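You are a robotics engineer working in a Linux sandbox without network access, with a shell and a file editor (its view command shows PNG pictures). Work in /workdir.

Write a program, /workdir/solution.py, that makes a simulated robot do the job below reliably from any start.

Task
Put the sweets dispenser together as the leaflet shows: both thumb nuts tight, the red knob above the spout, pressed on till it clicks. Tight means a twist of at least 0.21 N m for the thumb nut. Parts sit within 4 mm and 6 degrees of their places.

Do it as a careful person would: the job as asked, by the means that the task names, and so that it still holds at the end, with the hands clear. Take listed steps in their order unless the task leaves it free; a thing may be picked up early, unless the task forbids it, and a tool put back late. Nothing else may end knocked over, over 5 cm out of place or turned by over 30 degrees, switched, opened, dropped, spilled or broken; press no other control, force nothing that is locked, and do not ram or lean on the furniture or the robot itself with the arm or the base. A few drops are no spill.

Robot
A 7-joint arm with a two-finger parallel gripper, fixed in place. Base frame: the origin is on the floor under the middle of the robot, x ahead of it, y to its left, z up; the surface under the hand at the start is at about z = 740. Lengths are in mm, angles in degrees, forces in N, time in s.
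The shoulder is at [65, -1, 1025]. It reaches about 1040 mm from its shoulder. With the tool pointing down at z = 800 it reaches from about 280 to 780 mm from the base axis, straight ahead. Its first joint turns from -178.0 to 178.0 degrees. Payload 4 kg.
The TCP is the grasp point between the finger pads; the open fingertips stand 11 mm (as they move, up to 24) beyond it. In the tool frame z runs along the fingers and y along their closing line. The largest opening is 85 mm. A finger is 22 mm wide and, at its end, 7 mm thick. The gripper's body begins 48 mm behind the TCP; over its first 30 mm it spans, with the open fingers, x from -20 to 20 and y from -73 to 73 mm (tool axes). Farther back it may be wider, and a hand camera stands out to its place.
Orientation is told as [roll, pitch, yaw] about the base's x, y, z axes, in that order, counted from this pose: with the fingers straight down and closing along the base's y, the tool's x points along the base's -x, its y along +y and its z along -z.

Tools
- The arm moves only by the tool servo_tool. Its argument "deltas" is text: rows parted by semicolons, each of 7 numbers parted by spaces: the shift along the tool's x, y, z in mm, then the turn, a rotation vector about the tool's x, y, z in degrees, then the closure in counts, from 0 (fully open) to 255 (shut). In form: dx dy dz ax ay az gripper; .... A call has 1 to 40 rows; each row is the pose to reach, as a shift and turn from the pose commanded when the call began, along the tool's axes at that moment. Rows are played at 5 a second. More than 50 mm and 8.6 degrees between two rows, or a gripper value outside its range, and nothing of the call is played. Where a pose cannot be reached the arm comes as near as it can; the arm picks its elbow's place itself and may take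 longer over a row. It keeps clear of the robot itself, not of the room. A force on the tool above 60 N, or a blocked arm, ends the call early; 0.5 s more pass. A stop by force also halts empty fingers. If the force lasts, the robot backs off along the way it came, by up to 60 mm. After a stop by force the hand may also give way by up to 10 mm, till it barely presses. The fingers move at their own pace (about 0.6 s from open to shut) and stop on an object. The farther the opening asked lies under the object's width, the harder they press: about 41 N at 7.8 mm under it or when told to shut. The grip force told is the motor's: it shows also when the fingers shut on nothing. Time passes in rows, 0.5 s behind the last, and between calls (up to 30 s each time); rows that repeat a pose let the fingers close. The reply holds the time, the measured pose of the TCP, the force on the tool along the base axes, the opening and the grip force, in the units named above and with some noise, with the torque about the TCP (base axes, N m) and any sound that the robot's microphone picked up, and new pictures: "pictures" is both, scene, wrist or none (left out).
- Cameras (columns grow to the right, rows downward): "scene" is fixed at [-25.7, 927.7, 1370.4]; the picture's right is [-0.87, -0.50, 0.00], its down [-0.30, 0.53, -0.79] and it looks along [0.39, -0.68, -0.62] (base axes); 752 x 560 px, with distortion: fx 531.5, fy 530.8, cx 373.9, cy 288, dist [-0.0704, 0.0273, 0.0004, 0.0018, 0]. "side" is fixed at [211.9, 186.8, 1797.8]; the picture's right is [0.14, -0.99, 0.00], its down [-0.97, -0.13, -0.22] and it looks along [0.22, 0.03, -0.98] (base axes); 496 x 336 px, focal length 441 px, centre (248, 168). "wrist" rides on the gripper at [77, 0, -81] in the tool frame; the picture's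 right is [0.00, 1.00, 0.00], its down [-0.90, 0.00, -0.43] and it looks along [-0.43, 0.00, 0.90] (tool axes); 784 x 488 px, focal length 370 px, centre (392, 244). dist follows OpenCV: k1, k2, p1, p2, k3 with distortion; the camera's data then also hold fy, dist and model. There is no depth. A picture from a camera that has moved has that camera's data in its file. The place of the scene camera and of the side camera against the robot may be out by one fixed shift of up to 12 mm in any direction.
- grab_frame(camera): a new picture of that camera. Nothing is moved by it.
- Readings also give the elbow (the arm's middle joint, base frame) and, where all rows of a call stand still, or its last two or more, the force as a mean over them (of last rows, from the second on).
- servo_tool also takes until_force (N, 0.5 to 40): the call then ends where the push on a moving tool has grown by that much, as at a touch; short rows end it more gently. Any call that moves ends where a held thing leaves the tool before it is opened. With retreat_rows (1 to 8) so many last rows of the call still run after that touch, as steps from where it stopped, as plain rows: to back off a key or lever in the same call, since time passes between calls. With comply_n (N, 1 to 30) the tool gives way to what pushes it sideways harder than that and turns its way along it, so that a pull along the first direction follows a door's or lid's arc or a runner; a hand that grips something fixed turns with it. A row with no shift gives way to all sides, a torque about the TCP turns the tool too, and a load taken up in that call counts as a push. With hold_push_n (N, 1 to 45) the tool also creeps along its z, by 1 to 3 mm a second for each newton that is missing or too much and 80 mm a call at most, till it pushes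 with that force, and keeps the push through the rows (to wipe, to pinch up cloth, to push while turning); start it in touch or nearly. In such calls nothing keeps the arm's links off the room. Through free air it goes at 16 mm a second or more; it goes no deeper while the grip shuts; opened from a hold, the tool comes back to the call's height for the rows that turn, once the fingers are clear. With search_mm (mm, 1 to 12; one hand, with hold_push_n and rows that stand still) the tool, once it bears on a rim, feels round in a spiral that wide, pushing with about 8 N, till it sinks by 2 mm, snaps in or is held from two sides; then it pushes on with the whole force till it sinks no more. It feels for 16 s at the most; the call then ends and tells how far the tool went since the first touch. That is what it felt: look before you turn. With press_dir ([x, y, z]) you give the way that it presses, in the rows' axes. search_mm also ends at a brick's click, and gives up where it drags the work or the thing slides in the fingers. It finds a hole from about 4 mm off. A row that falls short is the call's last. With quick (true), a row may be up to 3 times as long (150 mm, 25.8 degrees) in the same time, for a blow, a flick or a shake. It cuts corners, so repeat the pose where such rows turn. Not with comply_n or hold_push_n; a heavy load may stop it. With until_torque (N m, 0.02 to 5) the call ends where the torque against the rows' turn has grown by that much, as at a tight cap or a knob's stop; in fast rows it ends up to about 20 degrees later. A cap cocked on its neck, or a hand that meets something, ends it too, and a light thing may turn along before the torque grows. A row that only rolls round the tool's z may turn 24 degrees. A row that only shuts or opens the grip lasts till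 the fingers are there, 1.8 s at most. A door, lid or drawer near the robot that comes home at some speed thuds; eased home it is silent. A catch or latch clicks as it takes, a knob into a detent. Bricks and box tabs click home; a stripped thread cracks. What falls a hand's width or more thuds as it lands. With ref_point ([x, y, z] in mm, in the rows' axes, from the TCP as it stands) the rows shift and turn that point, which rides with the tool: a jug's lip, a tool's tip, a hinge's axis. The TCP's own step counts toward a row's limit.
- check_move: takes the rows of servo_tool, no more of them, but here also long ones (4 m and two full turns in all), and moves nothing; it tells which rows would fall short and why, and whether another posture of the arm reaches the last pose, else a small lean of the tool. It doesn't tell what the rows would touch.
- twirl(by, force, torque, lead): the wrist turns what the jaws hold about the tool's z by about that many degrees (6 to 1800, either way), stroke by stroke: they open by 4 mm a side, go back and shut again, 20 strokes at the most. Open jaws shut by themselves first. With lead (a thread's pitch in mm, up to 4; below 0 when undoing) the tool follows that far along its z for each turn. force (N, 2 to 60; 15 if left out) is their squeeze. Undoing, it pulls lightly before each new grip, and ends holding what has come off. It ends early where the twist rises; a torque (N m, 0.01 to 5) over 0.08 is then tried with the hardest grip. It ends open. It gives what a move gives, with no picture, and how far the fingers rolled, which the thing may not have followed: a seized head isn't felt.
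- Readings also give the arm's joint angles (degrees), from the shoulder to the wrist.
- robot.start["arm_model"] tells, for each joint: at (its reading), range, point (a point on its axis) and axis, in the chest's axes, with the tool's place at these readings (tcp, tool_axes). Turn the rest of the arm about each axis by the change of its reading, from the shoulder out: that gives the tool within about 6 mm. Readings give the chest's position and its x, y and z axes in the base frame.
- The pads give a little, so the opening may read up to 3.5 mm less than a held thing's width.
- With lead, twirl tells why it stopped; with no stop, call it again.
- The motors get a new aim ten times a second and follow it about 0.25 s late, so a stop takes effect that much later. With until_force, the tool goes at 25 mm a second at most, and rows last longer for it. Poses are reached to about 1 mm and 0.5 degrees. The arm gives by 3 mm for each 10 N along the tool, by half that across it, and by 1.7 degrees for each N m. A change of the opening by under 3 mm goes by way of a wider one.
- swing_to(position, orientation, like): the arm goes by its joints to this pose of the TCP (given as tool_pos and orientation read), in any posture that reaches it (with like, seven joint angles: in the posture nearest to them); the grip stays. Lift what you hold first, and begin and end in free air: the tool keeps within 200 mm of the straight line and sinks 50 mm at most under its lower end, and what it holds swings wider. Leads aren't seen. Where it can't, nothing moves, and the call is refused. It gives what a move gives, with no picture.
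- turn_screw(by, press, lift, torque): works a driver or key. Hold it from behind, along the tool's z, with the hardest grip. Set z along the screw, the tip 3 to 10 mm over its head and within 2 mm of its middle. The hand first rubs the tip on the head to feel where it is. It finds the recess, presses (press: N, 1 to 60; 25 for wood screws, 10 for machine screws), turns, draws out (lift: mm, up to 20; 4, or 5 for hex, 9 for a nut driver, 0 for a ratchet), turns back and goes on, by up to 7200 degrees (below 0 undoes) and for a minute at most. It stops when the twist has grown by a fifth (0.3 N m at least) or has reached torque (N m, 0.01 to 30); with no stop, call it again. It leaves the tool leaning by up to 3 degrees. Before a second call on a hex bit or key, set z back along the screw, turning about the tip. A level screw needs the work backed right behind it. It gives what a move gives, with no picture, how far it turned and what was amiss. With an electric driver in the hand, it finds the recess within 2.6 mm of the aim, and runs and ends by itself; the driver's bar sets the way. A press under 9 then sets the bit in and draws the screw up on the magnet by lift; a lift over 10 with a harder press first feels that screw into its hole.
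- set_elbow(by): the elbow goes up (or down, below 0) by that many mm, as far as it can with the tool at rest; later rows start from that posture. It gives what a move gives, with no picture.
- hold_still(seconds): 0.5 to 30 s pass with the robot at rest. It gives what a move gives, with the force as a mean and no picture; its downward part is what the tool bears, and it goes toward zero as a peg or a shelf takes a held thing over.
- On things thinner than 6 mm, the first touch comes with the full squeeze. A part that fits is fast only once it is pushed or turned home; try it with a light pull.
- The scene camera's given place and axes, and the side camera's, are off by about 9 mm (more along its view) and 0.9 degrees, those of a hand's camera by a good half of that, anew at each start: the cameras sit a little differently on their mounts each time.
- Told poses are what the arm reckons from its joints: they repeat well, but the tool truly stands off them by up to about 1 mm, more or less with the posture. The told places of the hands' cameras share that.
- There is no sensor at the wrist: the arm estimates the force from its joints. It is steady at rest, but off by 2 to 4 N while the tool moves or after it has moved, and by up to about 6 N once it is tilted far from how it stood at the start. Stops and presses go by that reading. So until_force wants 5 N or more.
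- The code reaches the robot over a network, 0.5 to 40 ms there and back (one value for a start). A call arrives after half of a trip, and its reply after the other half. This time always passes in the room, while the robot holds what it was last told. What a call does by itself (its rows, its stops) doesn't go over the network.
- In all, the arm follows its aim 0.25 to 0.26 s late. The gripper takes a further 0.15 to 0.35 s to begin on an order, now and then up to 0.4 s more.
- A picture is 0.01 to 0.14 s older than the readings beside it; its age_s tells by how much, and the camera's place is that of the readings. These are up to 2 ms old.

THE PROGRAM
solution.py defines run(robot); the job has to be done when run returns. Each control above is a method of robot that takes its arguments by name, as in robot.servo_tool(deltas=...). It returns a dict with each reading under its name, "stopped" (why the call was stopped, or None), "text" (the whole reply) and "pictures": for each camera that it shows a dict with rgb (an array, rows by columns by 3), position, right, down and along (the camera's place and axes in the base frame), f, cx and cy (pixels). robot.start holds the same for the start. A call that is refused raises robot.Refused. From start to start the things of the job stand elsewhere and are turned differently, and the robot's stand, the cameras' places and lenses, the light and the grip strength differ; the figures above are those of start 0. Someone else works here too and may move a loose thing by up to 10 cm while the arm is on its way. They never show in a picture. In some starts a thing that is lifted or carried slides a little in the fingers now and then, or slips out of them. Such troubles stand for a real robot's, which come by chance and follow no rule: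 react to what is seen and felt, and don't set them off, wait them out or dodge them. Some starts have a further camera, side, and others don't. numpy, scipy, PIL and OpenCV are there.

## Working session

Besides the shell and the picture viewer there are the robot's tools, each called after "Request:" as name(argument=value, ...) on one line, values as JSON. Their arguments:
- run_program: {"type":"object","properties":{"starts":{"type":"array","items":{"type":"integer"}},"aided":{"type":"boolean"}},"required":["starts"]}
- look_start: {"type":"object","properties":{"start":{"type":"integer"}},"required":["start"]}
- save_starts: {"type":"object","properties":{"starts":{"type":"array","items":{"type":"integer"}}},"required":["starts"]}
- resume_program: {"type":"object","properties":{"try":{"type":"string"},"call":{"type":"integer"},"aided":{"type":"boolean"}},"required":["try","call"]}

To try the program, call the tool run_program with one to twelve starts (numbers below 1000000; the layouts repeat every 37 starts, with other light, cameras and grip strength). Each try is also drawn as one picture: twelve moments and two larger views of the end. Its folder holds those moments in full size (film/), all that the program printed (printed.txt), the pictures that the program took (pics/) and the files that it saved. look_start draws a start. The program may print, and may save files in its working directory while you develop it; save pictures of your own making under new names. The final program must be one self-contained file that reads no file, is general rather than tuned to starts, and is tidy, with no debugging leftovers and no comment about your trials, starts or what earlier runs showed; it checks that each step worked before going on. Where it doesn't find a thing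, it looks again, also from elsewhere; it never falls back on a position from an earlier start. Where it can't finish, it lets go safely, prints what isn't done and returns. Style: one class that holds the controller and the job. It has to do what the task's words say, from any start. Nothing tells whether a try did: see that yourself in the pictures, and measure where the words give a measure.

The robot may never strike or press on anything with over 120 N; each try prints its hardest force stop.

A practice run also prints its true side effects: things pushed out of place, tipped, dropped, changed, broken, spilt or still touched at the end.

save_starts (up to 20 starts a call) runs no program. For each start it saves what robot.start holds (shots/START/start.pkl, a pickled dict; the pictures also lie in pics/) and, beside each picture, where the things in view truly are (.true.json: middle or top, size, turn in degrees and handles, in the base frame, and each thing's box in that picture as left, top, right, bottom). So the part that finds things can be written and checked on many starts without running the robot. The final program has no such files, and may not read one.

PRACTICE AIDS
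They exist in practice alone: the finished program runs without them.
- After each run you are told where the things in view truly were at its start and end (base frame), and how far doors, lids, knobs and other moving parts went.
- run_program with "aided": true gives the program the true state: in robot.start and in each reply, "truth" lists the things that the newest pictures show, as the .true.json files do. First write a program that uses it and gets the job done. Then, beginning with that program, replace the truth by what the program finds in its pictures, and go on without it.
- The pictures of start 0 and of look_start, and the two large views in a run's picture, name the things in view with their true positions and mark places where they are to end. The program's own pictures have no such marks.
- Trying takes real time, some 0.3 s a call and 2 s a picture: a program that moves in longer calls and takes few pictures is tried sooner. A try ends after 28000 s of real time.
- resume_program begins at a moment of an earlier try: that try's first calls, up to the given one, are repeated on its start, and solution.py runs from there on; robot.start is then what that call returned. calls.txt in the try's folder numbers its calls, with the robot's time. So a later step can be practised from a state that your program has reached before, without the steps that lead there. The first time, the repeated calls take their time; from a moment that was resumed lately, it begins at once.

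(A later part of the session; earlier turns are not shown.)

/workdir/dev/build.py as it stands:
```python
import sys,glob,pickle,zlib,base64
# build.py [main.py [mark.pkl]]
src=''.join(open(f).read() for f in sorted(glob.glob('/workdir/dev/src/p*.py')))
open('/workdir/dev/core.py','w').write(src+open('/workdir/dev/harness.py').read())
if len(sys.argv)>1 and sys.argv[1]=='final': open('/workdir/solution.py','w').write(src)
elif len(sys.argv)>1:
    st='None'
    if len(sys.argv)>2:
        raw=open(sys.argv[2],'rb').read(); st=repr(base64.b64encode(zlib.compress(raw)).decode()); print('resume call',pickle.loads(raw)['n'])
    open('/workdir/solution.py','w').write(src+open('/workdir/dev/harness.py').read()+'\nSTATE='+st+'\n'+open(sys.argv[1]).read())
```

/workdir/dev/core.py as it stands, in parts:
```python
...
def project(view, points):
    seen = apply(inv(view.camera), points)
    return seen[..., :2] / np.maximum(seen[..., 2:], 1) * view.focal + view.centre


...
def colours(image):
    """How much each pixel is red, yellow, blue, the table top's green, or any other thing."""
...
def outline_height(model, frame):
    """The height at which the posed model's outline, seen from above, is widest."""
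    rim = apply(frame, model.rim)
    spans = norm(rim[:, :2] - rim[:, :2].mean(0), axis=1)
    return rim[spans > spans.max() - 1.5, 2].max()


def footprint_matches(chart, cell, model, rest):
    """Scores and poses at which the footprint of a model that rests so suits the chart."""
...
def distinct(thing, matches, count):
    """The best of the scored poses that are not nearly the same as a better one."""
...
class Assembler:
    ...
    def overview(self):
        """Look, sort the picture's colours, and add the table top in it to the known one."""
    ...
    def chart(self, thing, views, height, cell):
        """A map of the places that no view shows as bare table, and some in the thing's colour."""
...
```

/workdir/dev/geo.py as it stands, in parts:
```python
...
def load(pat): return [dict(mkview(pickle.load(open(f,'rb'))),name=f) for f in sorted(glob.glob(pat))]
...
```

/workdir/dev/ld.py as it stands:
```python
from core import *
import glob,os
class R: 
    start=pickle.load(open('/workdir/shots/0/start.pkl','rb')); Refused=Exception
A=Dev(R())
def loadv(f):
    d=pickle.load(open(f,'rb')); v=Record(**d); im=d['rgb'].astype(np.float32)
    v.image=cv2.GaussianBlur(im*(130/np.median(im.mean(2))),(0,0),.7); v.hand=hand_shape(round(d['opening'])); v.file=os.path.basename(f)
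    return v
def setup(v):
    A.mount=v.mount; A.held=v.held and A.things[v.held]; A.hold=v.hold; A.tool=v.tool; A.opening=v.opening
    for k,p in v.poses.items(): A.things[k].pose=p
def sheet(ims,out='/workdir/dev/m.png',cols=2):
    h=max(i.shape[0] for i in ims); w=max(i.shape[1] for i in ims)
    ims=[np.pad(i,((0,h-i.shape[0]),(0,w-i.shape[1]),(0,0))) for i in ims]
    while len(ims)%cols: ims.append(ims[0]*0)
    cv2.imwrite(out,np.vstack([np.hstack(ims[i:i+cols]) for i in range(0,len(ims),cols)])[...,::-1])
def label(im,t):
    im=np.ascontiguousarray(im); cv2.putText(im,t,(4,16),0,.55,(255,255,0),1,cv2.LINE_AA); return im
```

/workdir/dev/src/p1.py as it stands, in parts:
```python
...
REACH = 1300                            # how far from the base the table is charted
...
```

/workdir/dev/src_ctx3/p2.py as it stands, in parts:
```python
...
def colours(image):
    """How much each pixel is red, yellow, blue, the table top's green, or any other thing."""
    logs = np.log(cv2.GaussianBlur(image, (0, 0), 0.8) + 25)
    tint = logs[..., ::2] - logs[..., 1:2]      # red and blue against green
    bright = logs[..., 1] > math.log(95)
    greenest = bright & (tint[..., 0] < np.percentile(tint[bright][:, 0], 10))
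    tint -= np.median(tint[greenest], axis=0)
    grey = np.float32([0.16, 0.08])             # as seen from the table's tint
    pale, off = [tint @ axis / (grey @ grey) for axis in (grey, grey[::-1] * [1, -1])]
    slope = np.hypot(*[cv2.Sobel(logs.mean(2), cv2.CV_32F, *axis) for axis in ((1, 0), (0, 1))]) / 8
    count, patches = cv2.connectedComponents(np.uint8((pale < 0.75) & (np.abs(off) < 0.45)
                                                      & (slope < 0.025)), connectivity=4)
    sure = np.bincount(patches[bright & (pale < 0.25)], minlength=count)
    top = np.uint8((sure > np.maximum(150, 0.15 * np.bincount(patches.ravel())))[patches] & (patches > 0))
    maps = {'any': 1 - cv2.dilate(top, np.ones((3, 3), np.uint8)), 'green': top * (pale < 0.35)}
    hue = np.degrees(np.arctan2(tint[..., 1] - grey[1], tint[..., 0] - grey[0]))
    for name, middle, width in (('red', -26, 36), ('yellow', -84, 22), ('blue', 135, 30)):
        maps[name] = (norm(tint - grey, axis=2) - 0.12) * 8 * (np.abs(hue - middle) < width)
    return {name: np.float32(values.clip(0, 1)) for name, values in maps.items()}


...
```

View /workdir/start0/pics/000_scene.png

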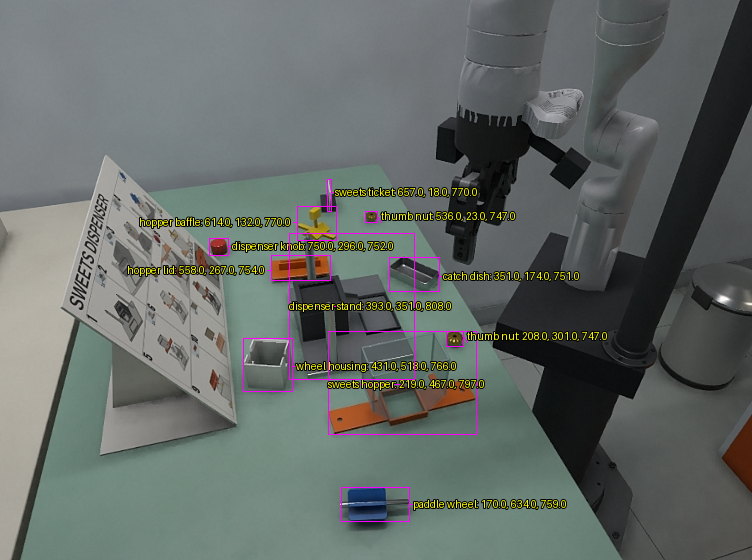

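```bash
cd /workdir; ls runs/031_start22 | head -80; cat runs/031_start22/log.txt | cut -c1-200 | head -60; echo; grep -v 'follow_stand\|place_again' runs/031_start13/log.txt | cut -c1-190 | head -150
```

```text
calls.txt
film
film.png
log.txt
pics
printed.txt
solution.py
v001_over.jpg
v001_over.pkl
v002_over.jpg
v002_over.pkl
v003_over.jpg
v003_over.pkl
v004_over.jpg
v004_over.pkl
v005_over.jpg
v005_over.pkl
v006_over.jpg
v006_over.pkl
v007_over.jpg
v007_over.pkl
v008_over.jpg
v008_over.pkl
v009_over.jpg
v009_over.pkl
v010_over.jpg
v010_over.pkl
v011_over.jpg
v011_over.pkl
v012_over.jpg
v012_over.pkl
v013_over.jpg
v013_over.pkl
v014_over.jpg
v014_over.pkl
v015_over.jpg
v015_over.pkl
v016_over.jpg
v016_over.pkl
v017_over.jpg
v017_over.pkl
v018_over.jpg
v018_over.pkl
v019_over.jpg
v019_over.pkl
v020_over.jpg
v020_over.pkl
v021_over.jpg
v021_over.pkl
   [3 check: row 26 (row 26: joint 6, 7 at its end (1 is at the shoulder); short by 4.0 mm and 154.0 degrees; another posture of the arm reaches the last pose)]
   [5 swing]
  find leaflet v[3, 4, 5] 1.05 at [795. 138. 873.] up [-0. -0.  1.] yaw -90 err [ 7. -7. -0.] tyaw -90.0 tilt 0
  find stand v[3, 4, 5] 1.00 at [475.  70. 807.] up [-0. -0.  1.] yaw -92 err [-2.  0. -1.] tyaw -90.0 tilt 0
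cal 7 [ 3.5 -0.5  2.9]
  find leaflet v[11, 6, 12] 0.95 at [795. 142. 873.] up [-0.  0.  1.] yaw -89 err [ 7. -3. -0.] tyaw -90.0 tilt 0
  find hopper v[11, 6, 12] 1.29 at [632.  62. 797.] up [-0.  0.  1.] yaw -270 err [ 1. -1.  0.] tyaw 90.0 tilt 0
  find lid v[11, 6, 12] 1.35 at [ 463. -192.  754.] up [0. 0. 1.] yaw 84 err [ 0. -1. -0.] tyaw -96.0 tilt 0
  find baffle v[11, 6, 12] 1.41 at [ 626. -343.  770.] up [-0. -0.  1.] yaw 68 err [ 0.  0. -0.] tyaw 68.0 tilt 0
  find wheel v[11, 6, 12] 1.29 at [438. 419. 759.] up [ 1. -0. -0.] yaw -83 err [ 2. -1. -0.] tyaw -83.0 tilt 90
  find knob v[11, 6, 12] 1.45 at [ 485. -348.  752.] up [ 0. -0.  1.] yaw 10 err [-0. -0. -0.] tyaw 7.0 tilt 0
  find left nut v[11, 6, 12] 1.39 at [307. -35. 747.] up [-0. -0.  1.] yaw 9 err [-0. -0.  0.] tyaw 85.0 tilt 0
  find right nut v[11, 6, 12] 1.36 at [302.  32. 747.] up [-0.  0.  1.] yaw 10 err [-0. -0.  0.] tyaw 152.0 tilt 0
  find dish v[11, 6, 12] 1.27 at [ 352. -120.  751.] up [-0. -0.  1.] yaw 40 err [-0. -1. -0.] tyaw -140.0 tilt 0
  find rest v[11, 6, 12] 1.24 at [ 344. -236.  748.] up [0. 0. 1.] yaw 55 err [ 0. -0.  0.] tyaw -126.0 tilt 0
  find housing v[11, 6, 12] 0.55 at [917. 470. 767.] up [-0.  0.  1.] yaw 3 err [406. 170.   1.] tyaw 50.0 tilt 0
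  find housing v[13, 14, 15] 0.43 at [917. 469. 766.] up [-0. -0.  1.] yaw -0 err [406. 169.   0.] tyaw 50.0 tilt 0
  find housing v[16, 17, 18] 0.60 at [936. 369. 766.] up [0. 0. 1.] yaw -182 err [425.  69.   0.] tyaw 50.0 tilt 0
  find housing v[19, 20, 21] 0.60 at [936. 369. 766.] up [0. 0. 1.] yaw -182 err [425.  69.   0.] tyaw 50.0 tilt 0
Stopped, as the housing is nowhere to be seen. Not in place: dish, housing, wheel, hopper, left nut, right nut, knob, baffle, lid, ticket.

  find leaflet v[3, 4, 5] 1.06 at [761. 614. 872.] up [-0.  0.  1.] yaw -45
  find stand v[3, 4, 5] 1.00 at [504. 391. 807.] up [ 0. -0.  1.] yaw -44 err [ 5.  4. -1.] tyaw -45.0 tilt 0
cal 7 [1.3 4.2 9.2]
  find leaflet v[7, 12, 6] 1.07 at [755. 603. 873.] up [ 0. -0.  1.] yaw -45 err [ 3. -1. -0.] tyaw -45.0 tilt 0
  find hopper v[7, 12, 6] 1.19 at [594. 528. 797.] up [-0. -0.  1.] yaw -232 err [ 0. -1.  0.] tyaw -52.0 tilt 0
  find lid v[7, 12, 6] 1.35 at [738. 347. 754.] up [-0.  0.  1.] yaw 3 err [-0. -2. -0.] tyaw 3.0 tilt 0
  find baffle v[7, 12, 6] 1.29 at [674. 195. 770.] up [ 0. -0.  1.] yaw -249 err [-1. -2. -0.] tyaw -69.0 tilt 0
  find wheel v[7, 12, 6] 1.22 at [180. 488. 759.] up [1. 0. 0.] yaw -16 err [ 1.  0. -0.] tyaw -15.0 tilt 90
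  find knob v[7, 12, 6] 1.35 at [396. 269. 752.] up [ 0. -0.  1.] yaw 9 err [-1. -1. -0.] tyaw -11.0 tilt 0
  find left nut v[7, 12, 6] 1.34 at [678.  35. 747.] up [0. 0. 1.] yaw 10 err [-1. -2.  0.] tyaw -37.0 tilt 0
  find right nut v[7, 12, 6] 1.27 at [532. 181. 747.] up [-0.  0.  1.] yaw 9 err [-1. -2.  0.] tyaw -94.0 tilt 0
  find dish v[7, 12, 6] 1.13 at [616. 102. 751.] up [0. 0. 1.] yaw -256 err [-1. -2. -0.] tyaw 104.0 tilt 0
  find rest v[7, 12, 6] 1.03 at [761.  80. 748.] up [ 0. -0.  1.] yaw -262 err [ 0. -2. -0.] tyaw -82.0 tilt 0
  find housing v[7, 12, 6] 1.05 at [407. 627. 766.] up [0. 0. 1.] yaw -1 err [ 2. -2.  0.] tyaw -1.0 tilt 0
== mark dish38 call 38 t 50.4 cpu 21
  find dish v[13, 14] 1.15 at [618. 103. 751.] up [-0. -0.  1.] yaw -256 err [ 1. -1. -0.] tyaw 104.0 tilt 0
  plan dish 23 (grip 0 w2, 0, 0) cpu 1
  v018 inspect dish 0.68 d [ 0.3 -0.7 -1.4] [-1.3 -0.9 -0.9] err [ 0.6 -0.4 -1.6] yaw -0.9 tilt 0
  v019 inspect dish 0.82 d [-0.4 -1.1  1.4] [-0.2  0.3  0.4] err [ 0.3 -0.9 -0.6] yaw -0.9 tilt 2
  offer True short 1.3 [-1.1, -1.5, 1.8]
  v022 confirm dish 0.88 d [-0.4  0.2 -1.6] [-0.2  0.3  0.9] err [ 0.6 -1.3 -1.1] yaw -0.7 tilt 0
  seated True [-0.9  0.1 -0.2] [0.9 0.5]
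The dish is in place.
== mark housing78 call 78 t 117.4 cpu 23
  find housing v[23, 24] 1.25 at [406. 628. 766.] up [ 0. -0.  1.] yaw -1 err [ 1. -1.  0.] tyaw -1.0 tilt 0
  plan housing 14 (grip 0 w58, 0, 0) cpu 0
  v028 inspect housing 0.77 d [0.3 0.1 0.1] [ 0.2 -0.4 -0.1] err [ 0.2 -1.6  0.2] yaw -0.1 tilt 0
  v029 inspect housing 0.75 d [ 0.1  0.1 -0. ] [ 0.1 -0.1 -0.1] err [-0.  -0.8 -0.6] yaw -0.1 tilt 0
  offer True short 0.3 [-0.6, -0.2, 1.6]
  v032 confirm housing 0.81 d [-0.1 -0.4  0.1] [-0.2 -0.1  0.5] err [ 0.7 -1.7  0.3] yaw 0.3 tilt 0
  seated True [0.1 0.3 0.4] [0.5 0.4]
The housing is in place.
== mark wheel113 call 113 t 158.8 cpu 26
  find wheel v[33, 34] 1.26 at [180. 488. 759.] up [ 1.  0. -0.] yaw -16 err [ 1. -0. -0.] tyaw -15.0 tilt 90
  plan wheel 35 (grip 0 w3, 30, 0) cpu 0
  v038 inspect wheel 0.84 d [ 0.1 -0.   0.2] [-0.1 -0.1  0.2] err [ 0.5 -0.9  0.1] yaw 0.2 tilt 90
  v039 inspect wheel 0.82 d [0.1 0.1 0.2] [ 0.1 -0.3 -0. ] err [ 0.7 -0.5  0.1] yaw 0.2 tilt 90
  offer True short 0.3 [-0.4, 0.3, 1.5]
  v044 confirm wheel 0.81 d [0.4 0.5 1. ] [2.9 2.2 0.1] err [1.5 0.1 0.5] yaw -0.3 tilt 90
  seated True [0.2 1.2 1.3] [1.7 3.6]
The wheel is in place.
== mark hopper151 call 151 t 208.8 cpu 29
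  find hopper v[45, 46] 1.23 at [594. 528. 797.] up [0. 0. 1.] yaw -232 err [ 0. -1.  0.] tyaw -52.0 tilt 0
  plan hopper 84 (grip 60 w2, 14, 15) cpu 0
  v050 inspect hopper 0.77 d [-0.3  0.  -0.8] [-0.  -0.1  0.2] err [ 0.5 -0.9 -0.8] yaw -0.5 tilt 0
  v051 inspect hopper 0.77 d [-0.1 -0.   0.1] [-0.  0. -0.] err [ 0.6 -1.2 -0.5] yaw -0.0 tilt 0
  offer True short 0.4 [-0.9, -0.2, 1.3]
  v054 confirm hopper 0.87 d [ 0.5  0.3 -0.5] [ 0.2 -0.3 -0.4] err [ 0.4 -1.  -1.1] yaw -0.5 tilt 0
  seated True [ 0.  -0.4 -0.1] [0.5 0.4]
The hopper is in place.
== mark left nut188 call 188 t 249.5 cpu 31
  find left nut v[55, 56] 1.32 at [679.  36. 747.] up [-0.  0.  1.] yaw 10 err [-0. -1.  0.] tyaw -37.0 tilt 0
  plan left nut 10 (grip 0 w28, 0, 0) cpu 0
  v060 inspect left nut 0.78 d [-0.3  0.4  0. ] [0.1 1.9 0. ] err [-0.  -0.6 -0.8] yaw -12.7 tilt 1
  v061 inspect left nut 0.79 d [ 0.  0. -0.] [-0.1  0.  -0. ] err [ 0.2 -0.9  0.1] yaw -13.2 tilt 2
  offer True short 6.7 [-0.8, 0.2, 0.6]
   [245 twirl stopped: the twist at the wrist rose to the torque asked for]
   [247 twirl stopped: the twist at the wrist rose to the torque asked for]
  v064 confirm left nut 0.78 d [ 0.  -0.7  0.5] [0.2 0.3 0.1] err [ 0.5 -1.4 -0.7] yaw 11.7 tilt 0
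  seated True [ 0.5 -0.5  0.5] [0.8 0.4]
The left nut is in place.
== mark right nut250 call 250 t 456.0 cpu 33
  find right nut v[65, 66] 1.30 at [533. 182. 747.] up [-0.  0.  1.] yaw 10 err [-0. -1.  0.] tyaw -94.0 tilt 0
  plan right nut 10 (grip 0 w28, 0, 0) cpu 0
  v070 inspect right nut 0.71 d [ 0.2 -0.  -0.2] [-0.2 -1.4  0. ] err [ 0.9 -1.2  0. ] yaw 14.6 tilt 0
  v071 inspect right nut 0.72 d [-0.1  0.1  0.1] [0.3 0.3 0. ] err [ 0.6 -1.3 -0.4] yaw 14.7 tilt 1
  offer True short 6.8 [-1.4, 0.0, 0.5]
   [309 twirl stopped: the twist at the wrist rose to the torque asked for]
   [311 twirl stopped: the twist at the wrist rose to the torque asked for]
  v074 confirm right nut 0.78 d [-0.6  0.4 -0.3] [-0.6 -0.6  0.1] err [-0.1 -0.3 -1.4] yaw 11.0 tilt 0
  seated True [ 0.7  0.2 -0.3] [0.9 0.8]
The right nut is in place.
== mark knob314 call 314 t 681.1 cpu 35
  find knob v[75, 76] 1.38 at [397. 268. 752.] up [-0.  0.  1.] yaw 21 err [-0. -2. -0.] tyaw -11.0 tilt 0
  plan knob 123 (grip 16 w33, 45, 44) cpu 11
  v080 inspect knob 0.75 d [-0.1 -0.8  3.2] [ 1.5 -1.5 -0.1] err [-0.2 -2.3  2.8] yaw -0.3 tilt 90
  v081 inspect knob 0.72 d [ 0.1 -0.2  1. ] [ 0.1 -0.   0. ] err [ 0.  -2.4  3.2] yaw 3.7 tilt 88
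  offer True short 16.1 [-0.4, 0.8, 0.3]
  v084 inspect knob 0.69 d [ 0.  -0.1  0.5] [ 0.  -0.   0.2] err [-0.5 -1.7  4.5] yaw 3.9 tilt 88
  offer True short 17.6 [0.3, -0.6, 1.6]
  v087 inspect knob 0.79 d [ 0.  -0.   0.2] [ 0.  -0.  -0.1] err [-0.3 -2.   4.3] yaw 3.8 tilt 88
  offer True short 17.0 [0.2, -0.9, 1.6]
  v090 inspect knob 0.79 d [ 0.1 -0.   0.3] [ 0. -0.  0.] err [-0.4 -1.7  5. ] yaw 4.1 tilt 88
  offer True short 17.8 [0.4, -0.7, 1.4]
Setback: the knob does not click.
  at t 765.5 call 373 tool [477. 363. 848.] open 33.1
== mark knob381 call 381 t 785.3 cpu 49
  find knob v[93, 94, 95] 1.35 at [254. 515. 751.] up [-0.01  0.01  1.  ] yaw 13 err [ 1. -1. -1.] tyaw 167.0 tilt 0
  plan knob 129 (grip 16 w33, 44, 45) cpu 8
Setback: the knob is not where it was.
  at t 835.0 call 409 tool [243. 519. 766.] open 33.1
== mark knob411 call 411 t 837.7 cpu 60
  find knob v[99, 100, 101] 1.34 at [254. 516. 751.] up [ 0.01  0.03 -1.  ] yaw 9 err [-0. -1. -1.] tyaw 167.0 tilt 0
  plan knob None cpu 4
  plan knob 614 (grip 32 w33, 43, 59) cpu 6
== mark knob449 call 449 t 915.2 cpu 74
   [456 check: row 13, 14, 15 (row 13: joint 6, 7 at its end (1 is at the shoulder); short by 5.0 mm and 10.0 degrees; another posture of the arm reaches the last pose)]
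   [458 swing]
  find knob v[105, 106, 107] 1.21 at [255. 524. 756.] up [0.99 0.13 0.04] yaw 45 err [ 0. -1. -1.] tyaw 127.0 tilt 87
  plan knob 120 (grip 16 w33, 28, 30) cpu 5
  v111 inspect knob 0.63 d [-0.7 -0.4  0.8] [ 0.5 -0.5  0.1] err [ 0.1 -0.2 -0.2] yaw -1.4 tilt 89
  v112 inspect knob 0.61 d [-0.5 -0.4  0.1] [0.1 0.  0.2] err [-0.2 -1.  -0.4] yaw -0.3 tilt 88
   [495 heard: snap]
  offer True short 0.5 [-0.3, -1.0, 0.2]
  v117 confirm knob 0.72 d [-1.  -0.9 -0.2] [-0.5  0.6  0.4] err [-0.5 -2.1  0.5] yaw -1.0 tilt 90
  seated True [ 0.5 -0.2  2.2] [2.2 0.8]
The knob is in place.
== mark baffle498 call 498 t 1010.5 cpu 84
   [500 swing]
  find baffle v[118, 119] 1.29 at [675. 195. 770.] up [-0.  0.  1.] yaw -249 err [ 0. -2. -0.] tyaw -69.0 tilt 0
  plan baffle 21 (grip 0 w13, 0, 0) cpu 0
  v123 inspect baffle 0.80 d [-0.3 -0.3 -0.8] [-0.3  0.2 -0.1] err [ 0.2 -0.7 -1.4] yaw -0.7 tilt 0
  v124 inspect baffle 0.79 d [ 0.   0.  -0.1] [ 0.2 -0.1  0. ] err [ 0.5 -1.2 -1.3] yaw -0.4 tilt 0
  offer True short 0.5 [0.0, 0.3, 0.8]
  v129 confirm baffle 0.69 d [-0.4  0.4  0.8] [-0.1  0.  -0.5] err [-0.1 -0.7  0.7] yaw 0.3 tilt 0
  seated True [0.2 0.5 1.3] [1.3 0.4]
The baffle is in place.
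== mark lid537 call 537 t 1071.1 cpu 87
  find lid v[130, 131] 1.30 at [739. 347. 754.] up [ 0. -0.  1.] yaw 3 err [ 1. -2. -0.] tyaw 3.0 tilt 0
  plan lid 56 (grip 16 w15, 15, 15) cpu 1
  v135 inspect lid 0.69 d [ 0.1 -0.  -0.5] [-0.3 -0.3 -0.1] err [-0.2 -1.  -0.4] yaw -0.6 tilt 0
  v136 inspect lid 0.69 d [-0.1  0.  -0. ] [ 0.   0.1 -0.1] err [ 0.1 -1.1 -1.2] yaw -0.6 tilt 0
  offer True short -0.1 [0.2, 0.1, 0.1]
  v141 confirm lid 0.88 d [0.1 0.2 0.6] [ 0.3 -0.2  0. ] err [-0.1 -0.7  0. ] yaw -0.1 tilt 0
  seated True [-0.3 -0.1  0.5] [0.7 0.5]
The lid is in place.
== mark ticket575 call 575 t 1118.5 cpu 90
  find rest v[142, 143] 1.16 at [762.  81. 748.] up [-0.  0.  1.] yaw -262 err [ 1. -1. -0.] tyaw -82.0 tilt 0
  plan ticket 40 (grip 0 w3, 4, 0) cpu 1
  v147 inspect ticket 0.91 d [ 0.4 -0.7  2.4] [-1.6 -1.3  0. ] err [ 1.8 -2.7  2.1] yaw -0.2 tilt 0
  v148 inspect ticket 0.93 d [ 0.2 -0.2  0.2] [-0.1 -0.1  0.1] err [ 2.5 -2.8  1.9] yaw -0.2 tilt 2
  offer True short 17.3 [0.1, 0.7, 1.9]
  v151 inspect ticket 0.91 d [-0. -0.  0.] [ 0.   0.  -0.1] err [ 2.2 -3.6  2.6] yaw -0.4 tilt 2
  offer True short 17.3 [-0.4, 0.8, 1.8]
  v154 inspect ticket 0.91 d [ 0.1 -0.1  0.1] [-0.  -0.1  0. ] err [ 2.5 -3.7  2.4] yaw -0.2 tilt 2
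  offer True short 16.8 [-0.8, -0.1, 1.0]
  v157 inspect ticket 0.90 d [-0.1 -0.  -0. ] [-0.1  0.1  0. ] err [ 2.7 -2.9  2.2] yaw -0.2 tilt 2
  offer True short 17.5 [-0.3, 0.1, 2.0]
Setback: the ticket does not go into its seat.
  at t 1186.1 call 633 tool [ 529.  417. 1048.] open 2.7
== mark ticket641 call 641 t 1205.3 cpu 95
  find rest v[160, 161] 0.52 at [376. 300. 748.] up [ 0. -0.  1.] yaw -247
  find rest v[162, 163, 164] 1.31 at [759.  80. 748.] up [-0.  0.  1.] yaw -261
  find rest v[162, 163, 164] 1.31 at [759.  80. 748.] up [-0.  0.  1.] yaw -261
  find rest v[165, 166, 167] 1.33 at [759.  80. 748.] up [-0. -0.  1.] yaw -262
  find rest v[168, 169, 170] 1.39 at [759.  80. 748.] up [-0.  0.  1.] yaw -262
  find rest v[171, 172, 173] 1.33 at [759.  80. 748.] up [-0.  0.  1.] yaw -262 err [ 0. -2.  0.] tyaw -82.0 tilt 0
Setback: the ticket is nowhere to be seen.
  at t 1250.1 call 687 tool [ 242.  597. 1175.] open 10.9
== mark ticket687 call 687 t 1250.1 cpu 104
```

```bash
cd /workdir/dev; cp -r src src_ctx4; python3 build.py; cat > t12.py <<'E'
from ld import *
ims=[]
for s in (22,27):
    V=[loadv(f) for f in sorted(glob.glob(f'/workdir/runs/031_start{s}/v*over.pkl'))][:12]
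    L=loadv(sorted(glob.glob(f'/workdir/runs/031_start{s}/v*over.pkl'))[13]); setup(L)
    T=[t for v in V for t in v.truth if t['name']=='wheel housing'][0]; c=np.array(T['centre'],float)
    for v in V:
        v.camera=v.told@A.mount; u=project(v,c).astype(int)
        if (u>30).all() and (u<[750,460]).all():
            C=colours(v.image); 
            im=np.pad(np.clip(v.image,0,255).astype(np.uint8),((80,80),(80,80),(0,0)))[u[1]:u[1]+160,u[0]:u[0]+160]
            m=np.pad(C['any'],80)[u[1]:u[1]+160,u[0]:u[0]+160]
            ims+= [label(im,v.file[:4]),np.uint8(np.dstack([m]*3)*255)]
sheet(ims,cols=8)
E
OMP_NUM_THREADS=1 python3 t12.py
```

```text
(no output)
```

View /workdir/dev/m.png

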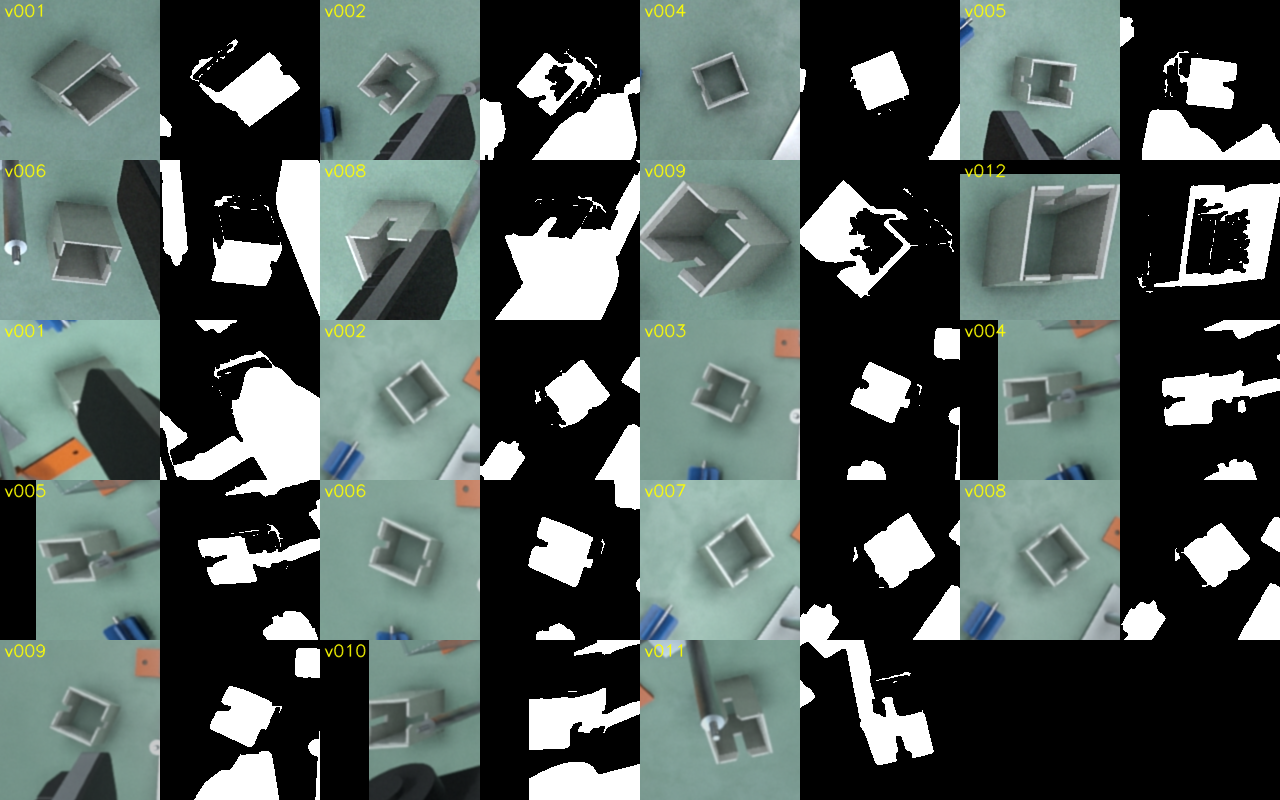

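```bash
cd /workdir/dev; grep housing ../runs/031_start27/log.txt | cut -c1-160; cat > t12.py <<'E'
from ld import *
ims=[]
for s in (22,27):
    F=sorted(glob.glob(f'/workdir/runs/031_start{s}/v*over.pkl')); V=[loadv(f) for f in F]
    A.table*=0
    for v in V: A.look=lambda: v; A.overview()
    setup(V[13]); th=A.things['housing']
    T=[t for v in V for t in v.truth if t['name']=='wheel housing'][0]; c=np.array(T['centre'],float)
    for W in (V[:5],V[:12],V[-8:]):
        ch=A.chart(th,W,outline_height(th.shape,th.usual),2.5); i,j=((c[:2]+REACH)/2.5).astype(int)
        ims.append(cv2.resize(np.uint8(np.dstack([ch[i-80:i+80,j-80:j+80]]*3).clip(0,1)*255),None,fx=2,fy=2,interpolation=0))
        print([(round(sc,2),f[:2,3].round(0)) for sc,f in distinct(th,footprint_matches(ch,2.5,th.shape,th.usual),6)],c)
sheet(ims,cols=3)
E
OMP_NUM_THREADS=1 python3 t12.py
```

```text
  find housing v[16, 11, 17] 0.39 at [909.  72. 767.] up [0. 0. 1.] yaw -225 err [ 613. -551.    1.] tyaw 24.0 tilt 0
  find housing v[18, 19, 20] 0.39 at [909.  72. 767.] up [0. 0. 1.] yaw -225 err [ 613. -551.    1.] tyaw 24.0 tilt 0
  find housing v[21, 22, 23] 0.41 at [1044.  424.  767.] up [-0.  0.  1.] yaw -241 err [ 748. -199.    1.] tyaw 24.0 tilt 0
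  find housing v[24, 25, 26] 0.41 at [1044.  424.  767.] up [-0.  0.  1.] yaw -241 err [ 748. -199.    1.] tyaw 24.0 tilt 0
Stopped, as the housing is nowhere to be seen. Not in place: dish, housing, wheel, hopper, left nut, right nut, knob, baffle, lid, ticket.
[(0.66, array([512., 300.])), (0.65, array([512., 300.])), (0.58, array([ 790., -525.])), (0.58, array([ 790., -525.])), (0.5, array([ 798., -518.])), (0.49, array([ 795., -518.]))] [511. 300. 766.]
[(0.58, array([ 790., -525.])), (0.58, array([ 790., -525.])), (0.5, array([ 798., -518.])), (0.49, array([ 795., -518.])), (0.47, array([920., 472.])), (0.47, array([920., 472.]))] [511. 300. 766.]
[(0.57, array([512., 300.])), (0.56, array([512., 300.])), (0.5, array([918., 645.])), (0.49, array([918., 645.])), (0.48, array([930., 375.])), (0.48, array([930., 375.]))] [511. 300. 766.]
[(0.72, array([308., 622.])), (0.71, array([308., 622.])), (0.7, array([742., 282.])), (0.7, array([742., 282.])), (0.63, array([768., 262.])), (0.63, array([768., 262.]))] [296. 623. 766.]
[(0.57, array([748., 288.])), (0.57, array([748., 288.])), (0.55, array([765., 268.])), (0.54, array([765., 268.])), (0.5, array([570., 902.])), (0.5, array([568., 900.]))] [296. 623. 766.]
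[(0.66, array([308., 622.])), (0.66, array([308., 622.])), (0.56, array([750., 288.])), (0.56, array([748., 285.])), (0.52, array([768., 270.])), (0.52, array([770., 272.]))] [296. 623. 766.]
```

View /workdir/dev/m.png

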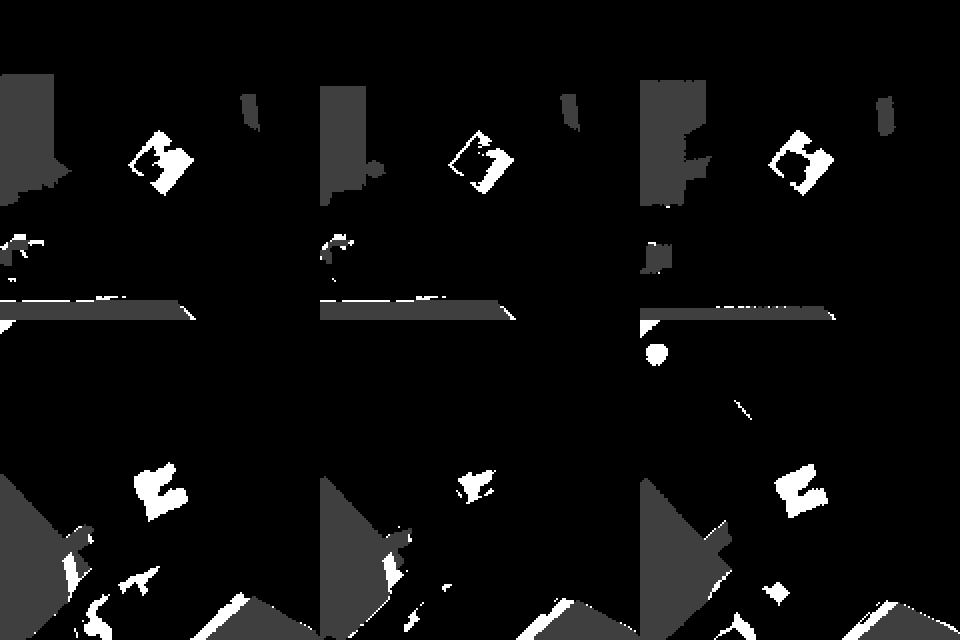

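```bash
cd /workdir/dev; cut -c1-170 ../runs/031_start27/log.txt | head -20; python3 - <<'E'
import pickle,glob
for f in sorted(glob.glob('/workdir/runs/031_start27/v*over.pkl')):
    d=pickle.load(open(f,'rb')); print(f[-13:-9],d['tool'][:3,3].round(0),[(t['centre'],t['yaw']) for t in d['truth'] if 'housing' in t['name']])
E
```

```text
  find leaflet v[2, 3, 4] 0.74 at [656. 663. 873.] up [ 0. -0.  1.] yaw -48
  find stand v[2, 3, 4] 0.85 at [404. 418. 807.] up [0. 0. 1.] yaw -47 err [10. -4. -1.] tyaw -45.0 tilt 0
  find leaflet v[5, 6, 7] 0.74 at [656. 663. 873.] up [ 0. -0.  1.] yaw -48
  find leaflet v[8, 9, 10] 0.81 at [661. 678. 873.] up [0. 0. 1.] yaw -48
  TRUTH moved leaflet [639.0, 671.0, 873.0] -46.0 0 23
cal 7 [-9.9  5.1  8.7]
  find leaflet v[16, 11, 17] 0.82 at [657. 673. 873.] up [ 0. -0.  1.] yaw -51 err [18.  2. -0.] tyaw -46.0 tilt 0
  find hopper v[16, 11, 17] 1.19 at [471. 563. 797.] up [-0.  0.  1.] yaw -225 err [ 1. -1.  0.] tyaw 135.0 tilt 0
  find lid v[16, 11, 17] 1.37 at [762. 279. 754.] up [0. 0. 1.] yaw -221 err [-0. -1. -0.] tyaw -40.0 tilt 0
  find baffle v[16, 11, 17] 1.37 at [565. 109. 770.] up [-0. -0.  1.] yaw -243 err [-0. -0. -0.] tyaw -63.0 tilt 0
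  find wheel v[16, 11, 17] 1.13 at [180. 551. 759.] up [1. 0. 0.] yaw -48 err [ 2.  1. -0.] tyaw -48.0 tilt 90
  find knob v[16, 11, 17] 1.36 at [534. 230. 752.] up [-0. -0.  1.] yaw 16 err [-0. -1. -0.] tyaw -98.0 tilt 0
  find left nut v[16, 11, 17] 1.29 at [264. 305. 747.] up [ 0. -0.  1.] yaw 10 err [1. 1. 0.] tyaw 159.0 tilt 0
  find right nut v[16, 11, 17] 1.13 at [122. 422. 747.] up [0. 0. 1.] yaw 11 err [1. 1. 0.] tyaw -156.0 tilt 0
  find dish v[16, 11, 17] 1.21 at [612. 349. 751.] up [-0.  0.  1.] yaw 39 err [-0. -0. -0.] tyaw 39.0 tilt 0
  find rest v[16, 11, 17] 1.20 at [665. 187. 748.] up [0. 0. 1.] yaw -208 err [-1. -2.  0.] tyaw -28.0 tilt 0
  find housing v[16, 11, 17] 0.39 at [909.  72. 767.] up [0. 0. 1.] yaw -225 err [ 613. -551.    1.] tyaw 24.0 tilt 0
  find housing v[18, 19, 20] 0.39 at [909.  72. 767.] up [0. 0. 1.] yaw -225 err [ 613. -551.    1.] tyaw 24.0 tilt 0
  find housing v[21, 22, 23] 0.41 at [1044.  424.  767.] up [-0.  0.  1.] yaw -241 err [ 748. -199.    1.] tyaw 24.0 tilt 0
  find housing v[24, 25, 26] 0.41 at [1044.  424.  767.] up [-0.  0.  1.] yaw -241 err [ 748. -199.    1.] tyaw 24.0 tilt 0
v001 [ 100.  418. 1021.] [([296.0, 623.0, 766.0], 24.0)]
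v002 [ 138.  552. 1173.] [([296.0, 623.0, 766.0], 24.0)]
v003 [ 380.  423. 1176.] [([296.0, 623.0, 766.0], 24.0)]
v004 [ 534.  195. 1174.] [([296.0, 623.0, 766.0], 24.0)]
v005 [ 547.  199. 1167.] [([296.0, 623.0, 766.0], 24.0)]
v006 [ 390.  433. 1167.] [([296.0, 623.0, 766.0], 24.0)]
v007 [ 141.  564. 1168.] [([296.0, 623.0, 766.0], 24.0)]
v008 [ 153.  612. 1169.] [([296.0, 623.0, 766.0], 24.0)]
v009 [ 422.  469. 1171.] [([296.0, 623.0, 766.0], 24.0)]
v010 [ 593.  216. 1169.] [([296.0, 623.0, 766.0], 24.0)]
v011 [415. 377. 971.] [([296.0, 623.0, 766.0], 24.0)]
v012 [398. 437. 976.] [([296.0, 623.0, 766.0], 24.0)]
v013 [474. 425. 967.] [([296.0, 623.0, 766.0], 24.0)]
v014 [421. 436. 976.] [([296.0, 623.0, 766.0], 24.0)]
v015 [411. 390. 974.] [([296.0, 623.0, 766.0], 24.0)]
v016 [354. 480. 960.] [([296.0, 623.0, 766.0], 24.0)]
v017 [396. 426. 976.] [([296.0, 623.0, 766.0], 24.0)]
v018 [ 389.  432. 1167.] [([296.0, 623.0, 766.0], 24.0)]
v019 [ 547.  199. 1168.] [([296.0, 623.0, 766.0], 24.0)]
v020 [ 139.  564. 1167.] [([296.0, 623.0, 766.0], 24.0)]
v021 [ 153.  612. 1170.] [([296.0, 623.0, 766.0], 24.0)]
v022 [ 422.  468. 1171.] [([296.0, 623.0, 766.0], 24.0)]
v023 [ 593.  216. 1171.] [([296.0, 623.0, 766.0], 24.0)]
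v024 [ 605.  220. 1172.] [([296.0, 623.0, 766.0], 24.0)]
v025 [ 431.  479. 1172.] [([296.0, 623.0, 766.0], 24.0)]
v026 [ 156.  625. 1173.] [([296.0, 623.0, 766.0], 24.0)]
```

```bash
cd /workdir/dev; python3 - <<'E'
import re
p='src/p2.py'; s=open(p).read()
old=s[s.index("    count, patches = cv2.connectedComponents"):s.index("    sure = np.bincount")]
new='''    green = np.exp(logs[..., 1] - np.median(logs[greenest][:, 1])) * (1 - pale)     # less the sheen
    plain = ((pale < 0.3) | (green > 0.62)) & (np.abs(off) < 0.45) & (slope < 0.025)
    count, patches = cv2.connectedComponents(np.uint8(plain), connectivity=4)
'''
s=s.replace(old,new); open(p,'w').write(s)
E
python3 build.py; cat > t13.py <<'E'
from ld import *
ims=[]
for f in ['031_start22/v001','031_start22/v006','031_start22/v009','031_start27/v001','031_start27/v012','031_start0/v003','031_start13/v002','030_start16/v002','030_start33/v002','030_start5/v003']:
    v=loadv(glob.glob('/workdir/runs/'+f+'*.pkl')[0]); C=colours(v.image)
    im=np.clip(v.image,0,255).astype(np.uint8)
    ims+=[label(cv2.resize(im,None,fx=.5,fy=.5),f),cv2.resize(np.uint8(np.dstack([C['any']]*3)*255),None,fx=.5,fy=.5,interpolation=cv2.INTER_AREA)]
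sheet(ims,cols=4)
E
OMP_NUM_THREADS=1 python3 t13.py
```

```text
(no output)
```

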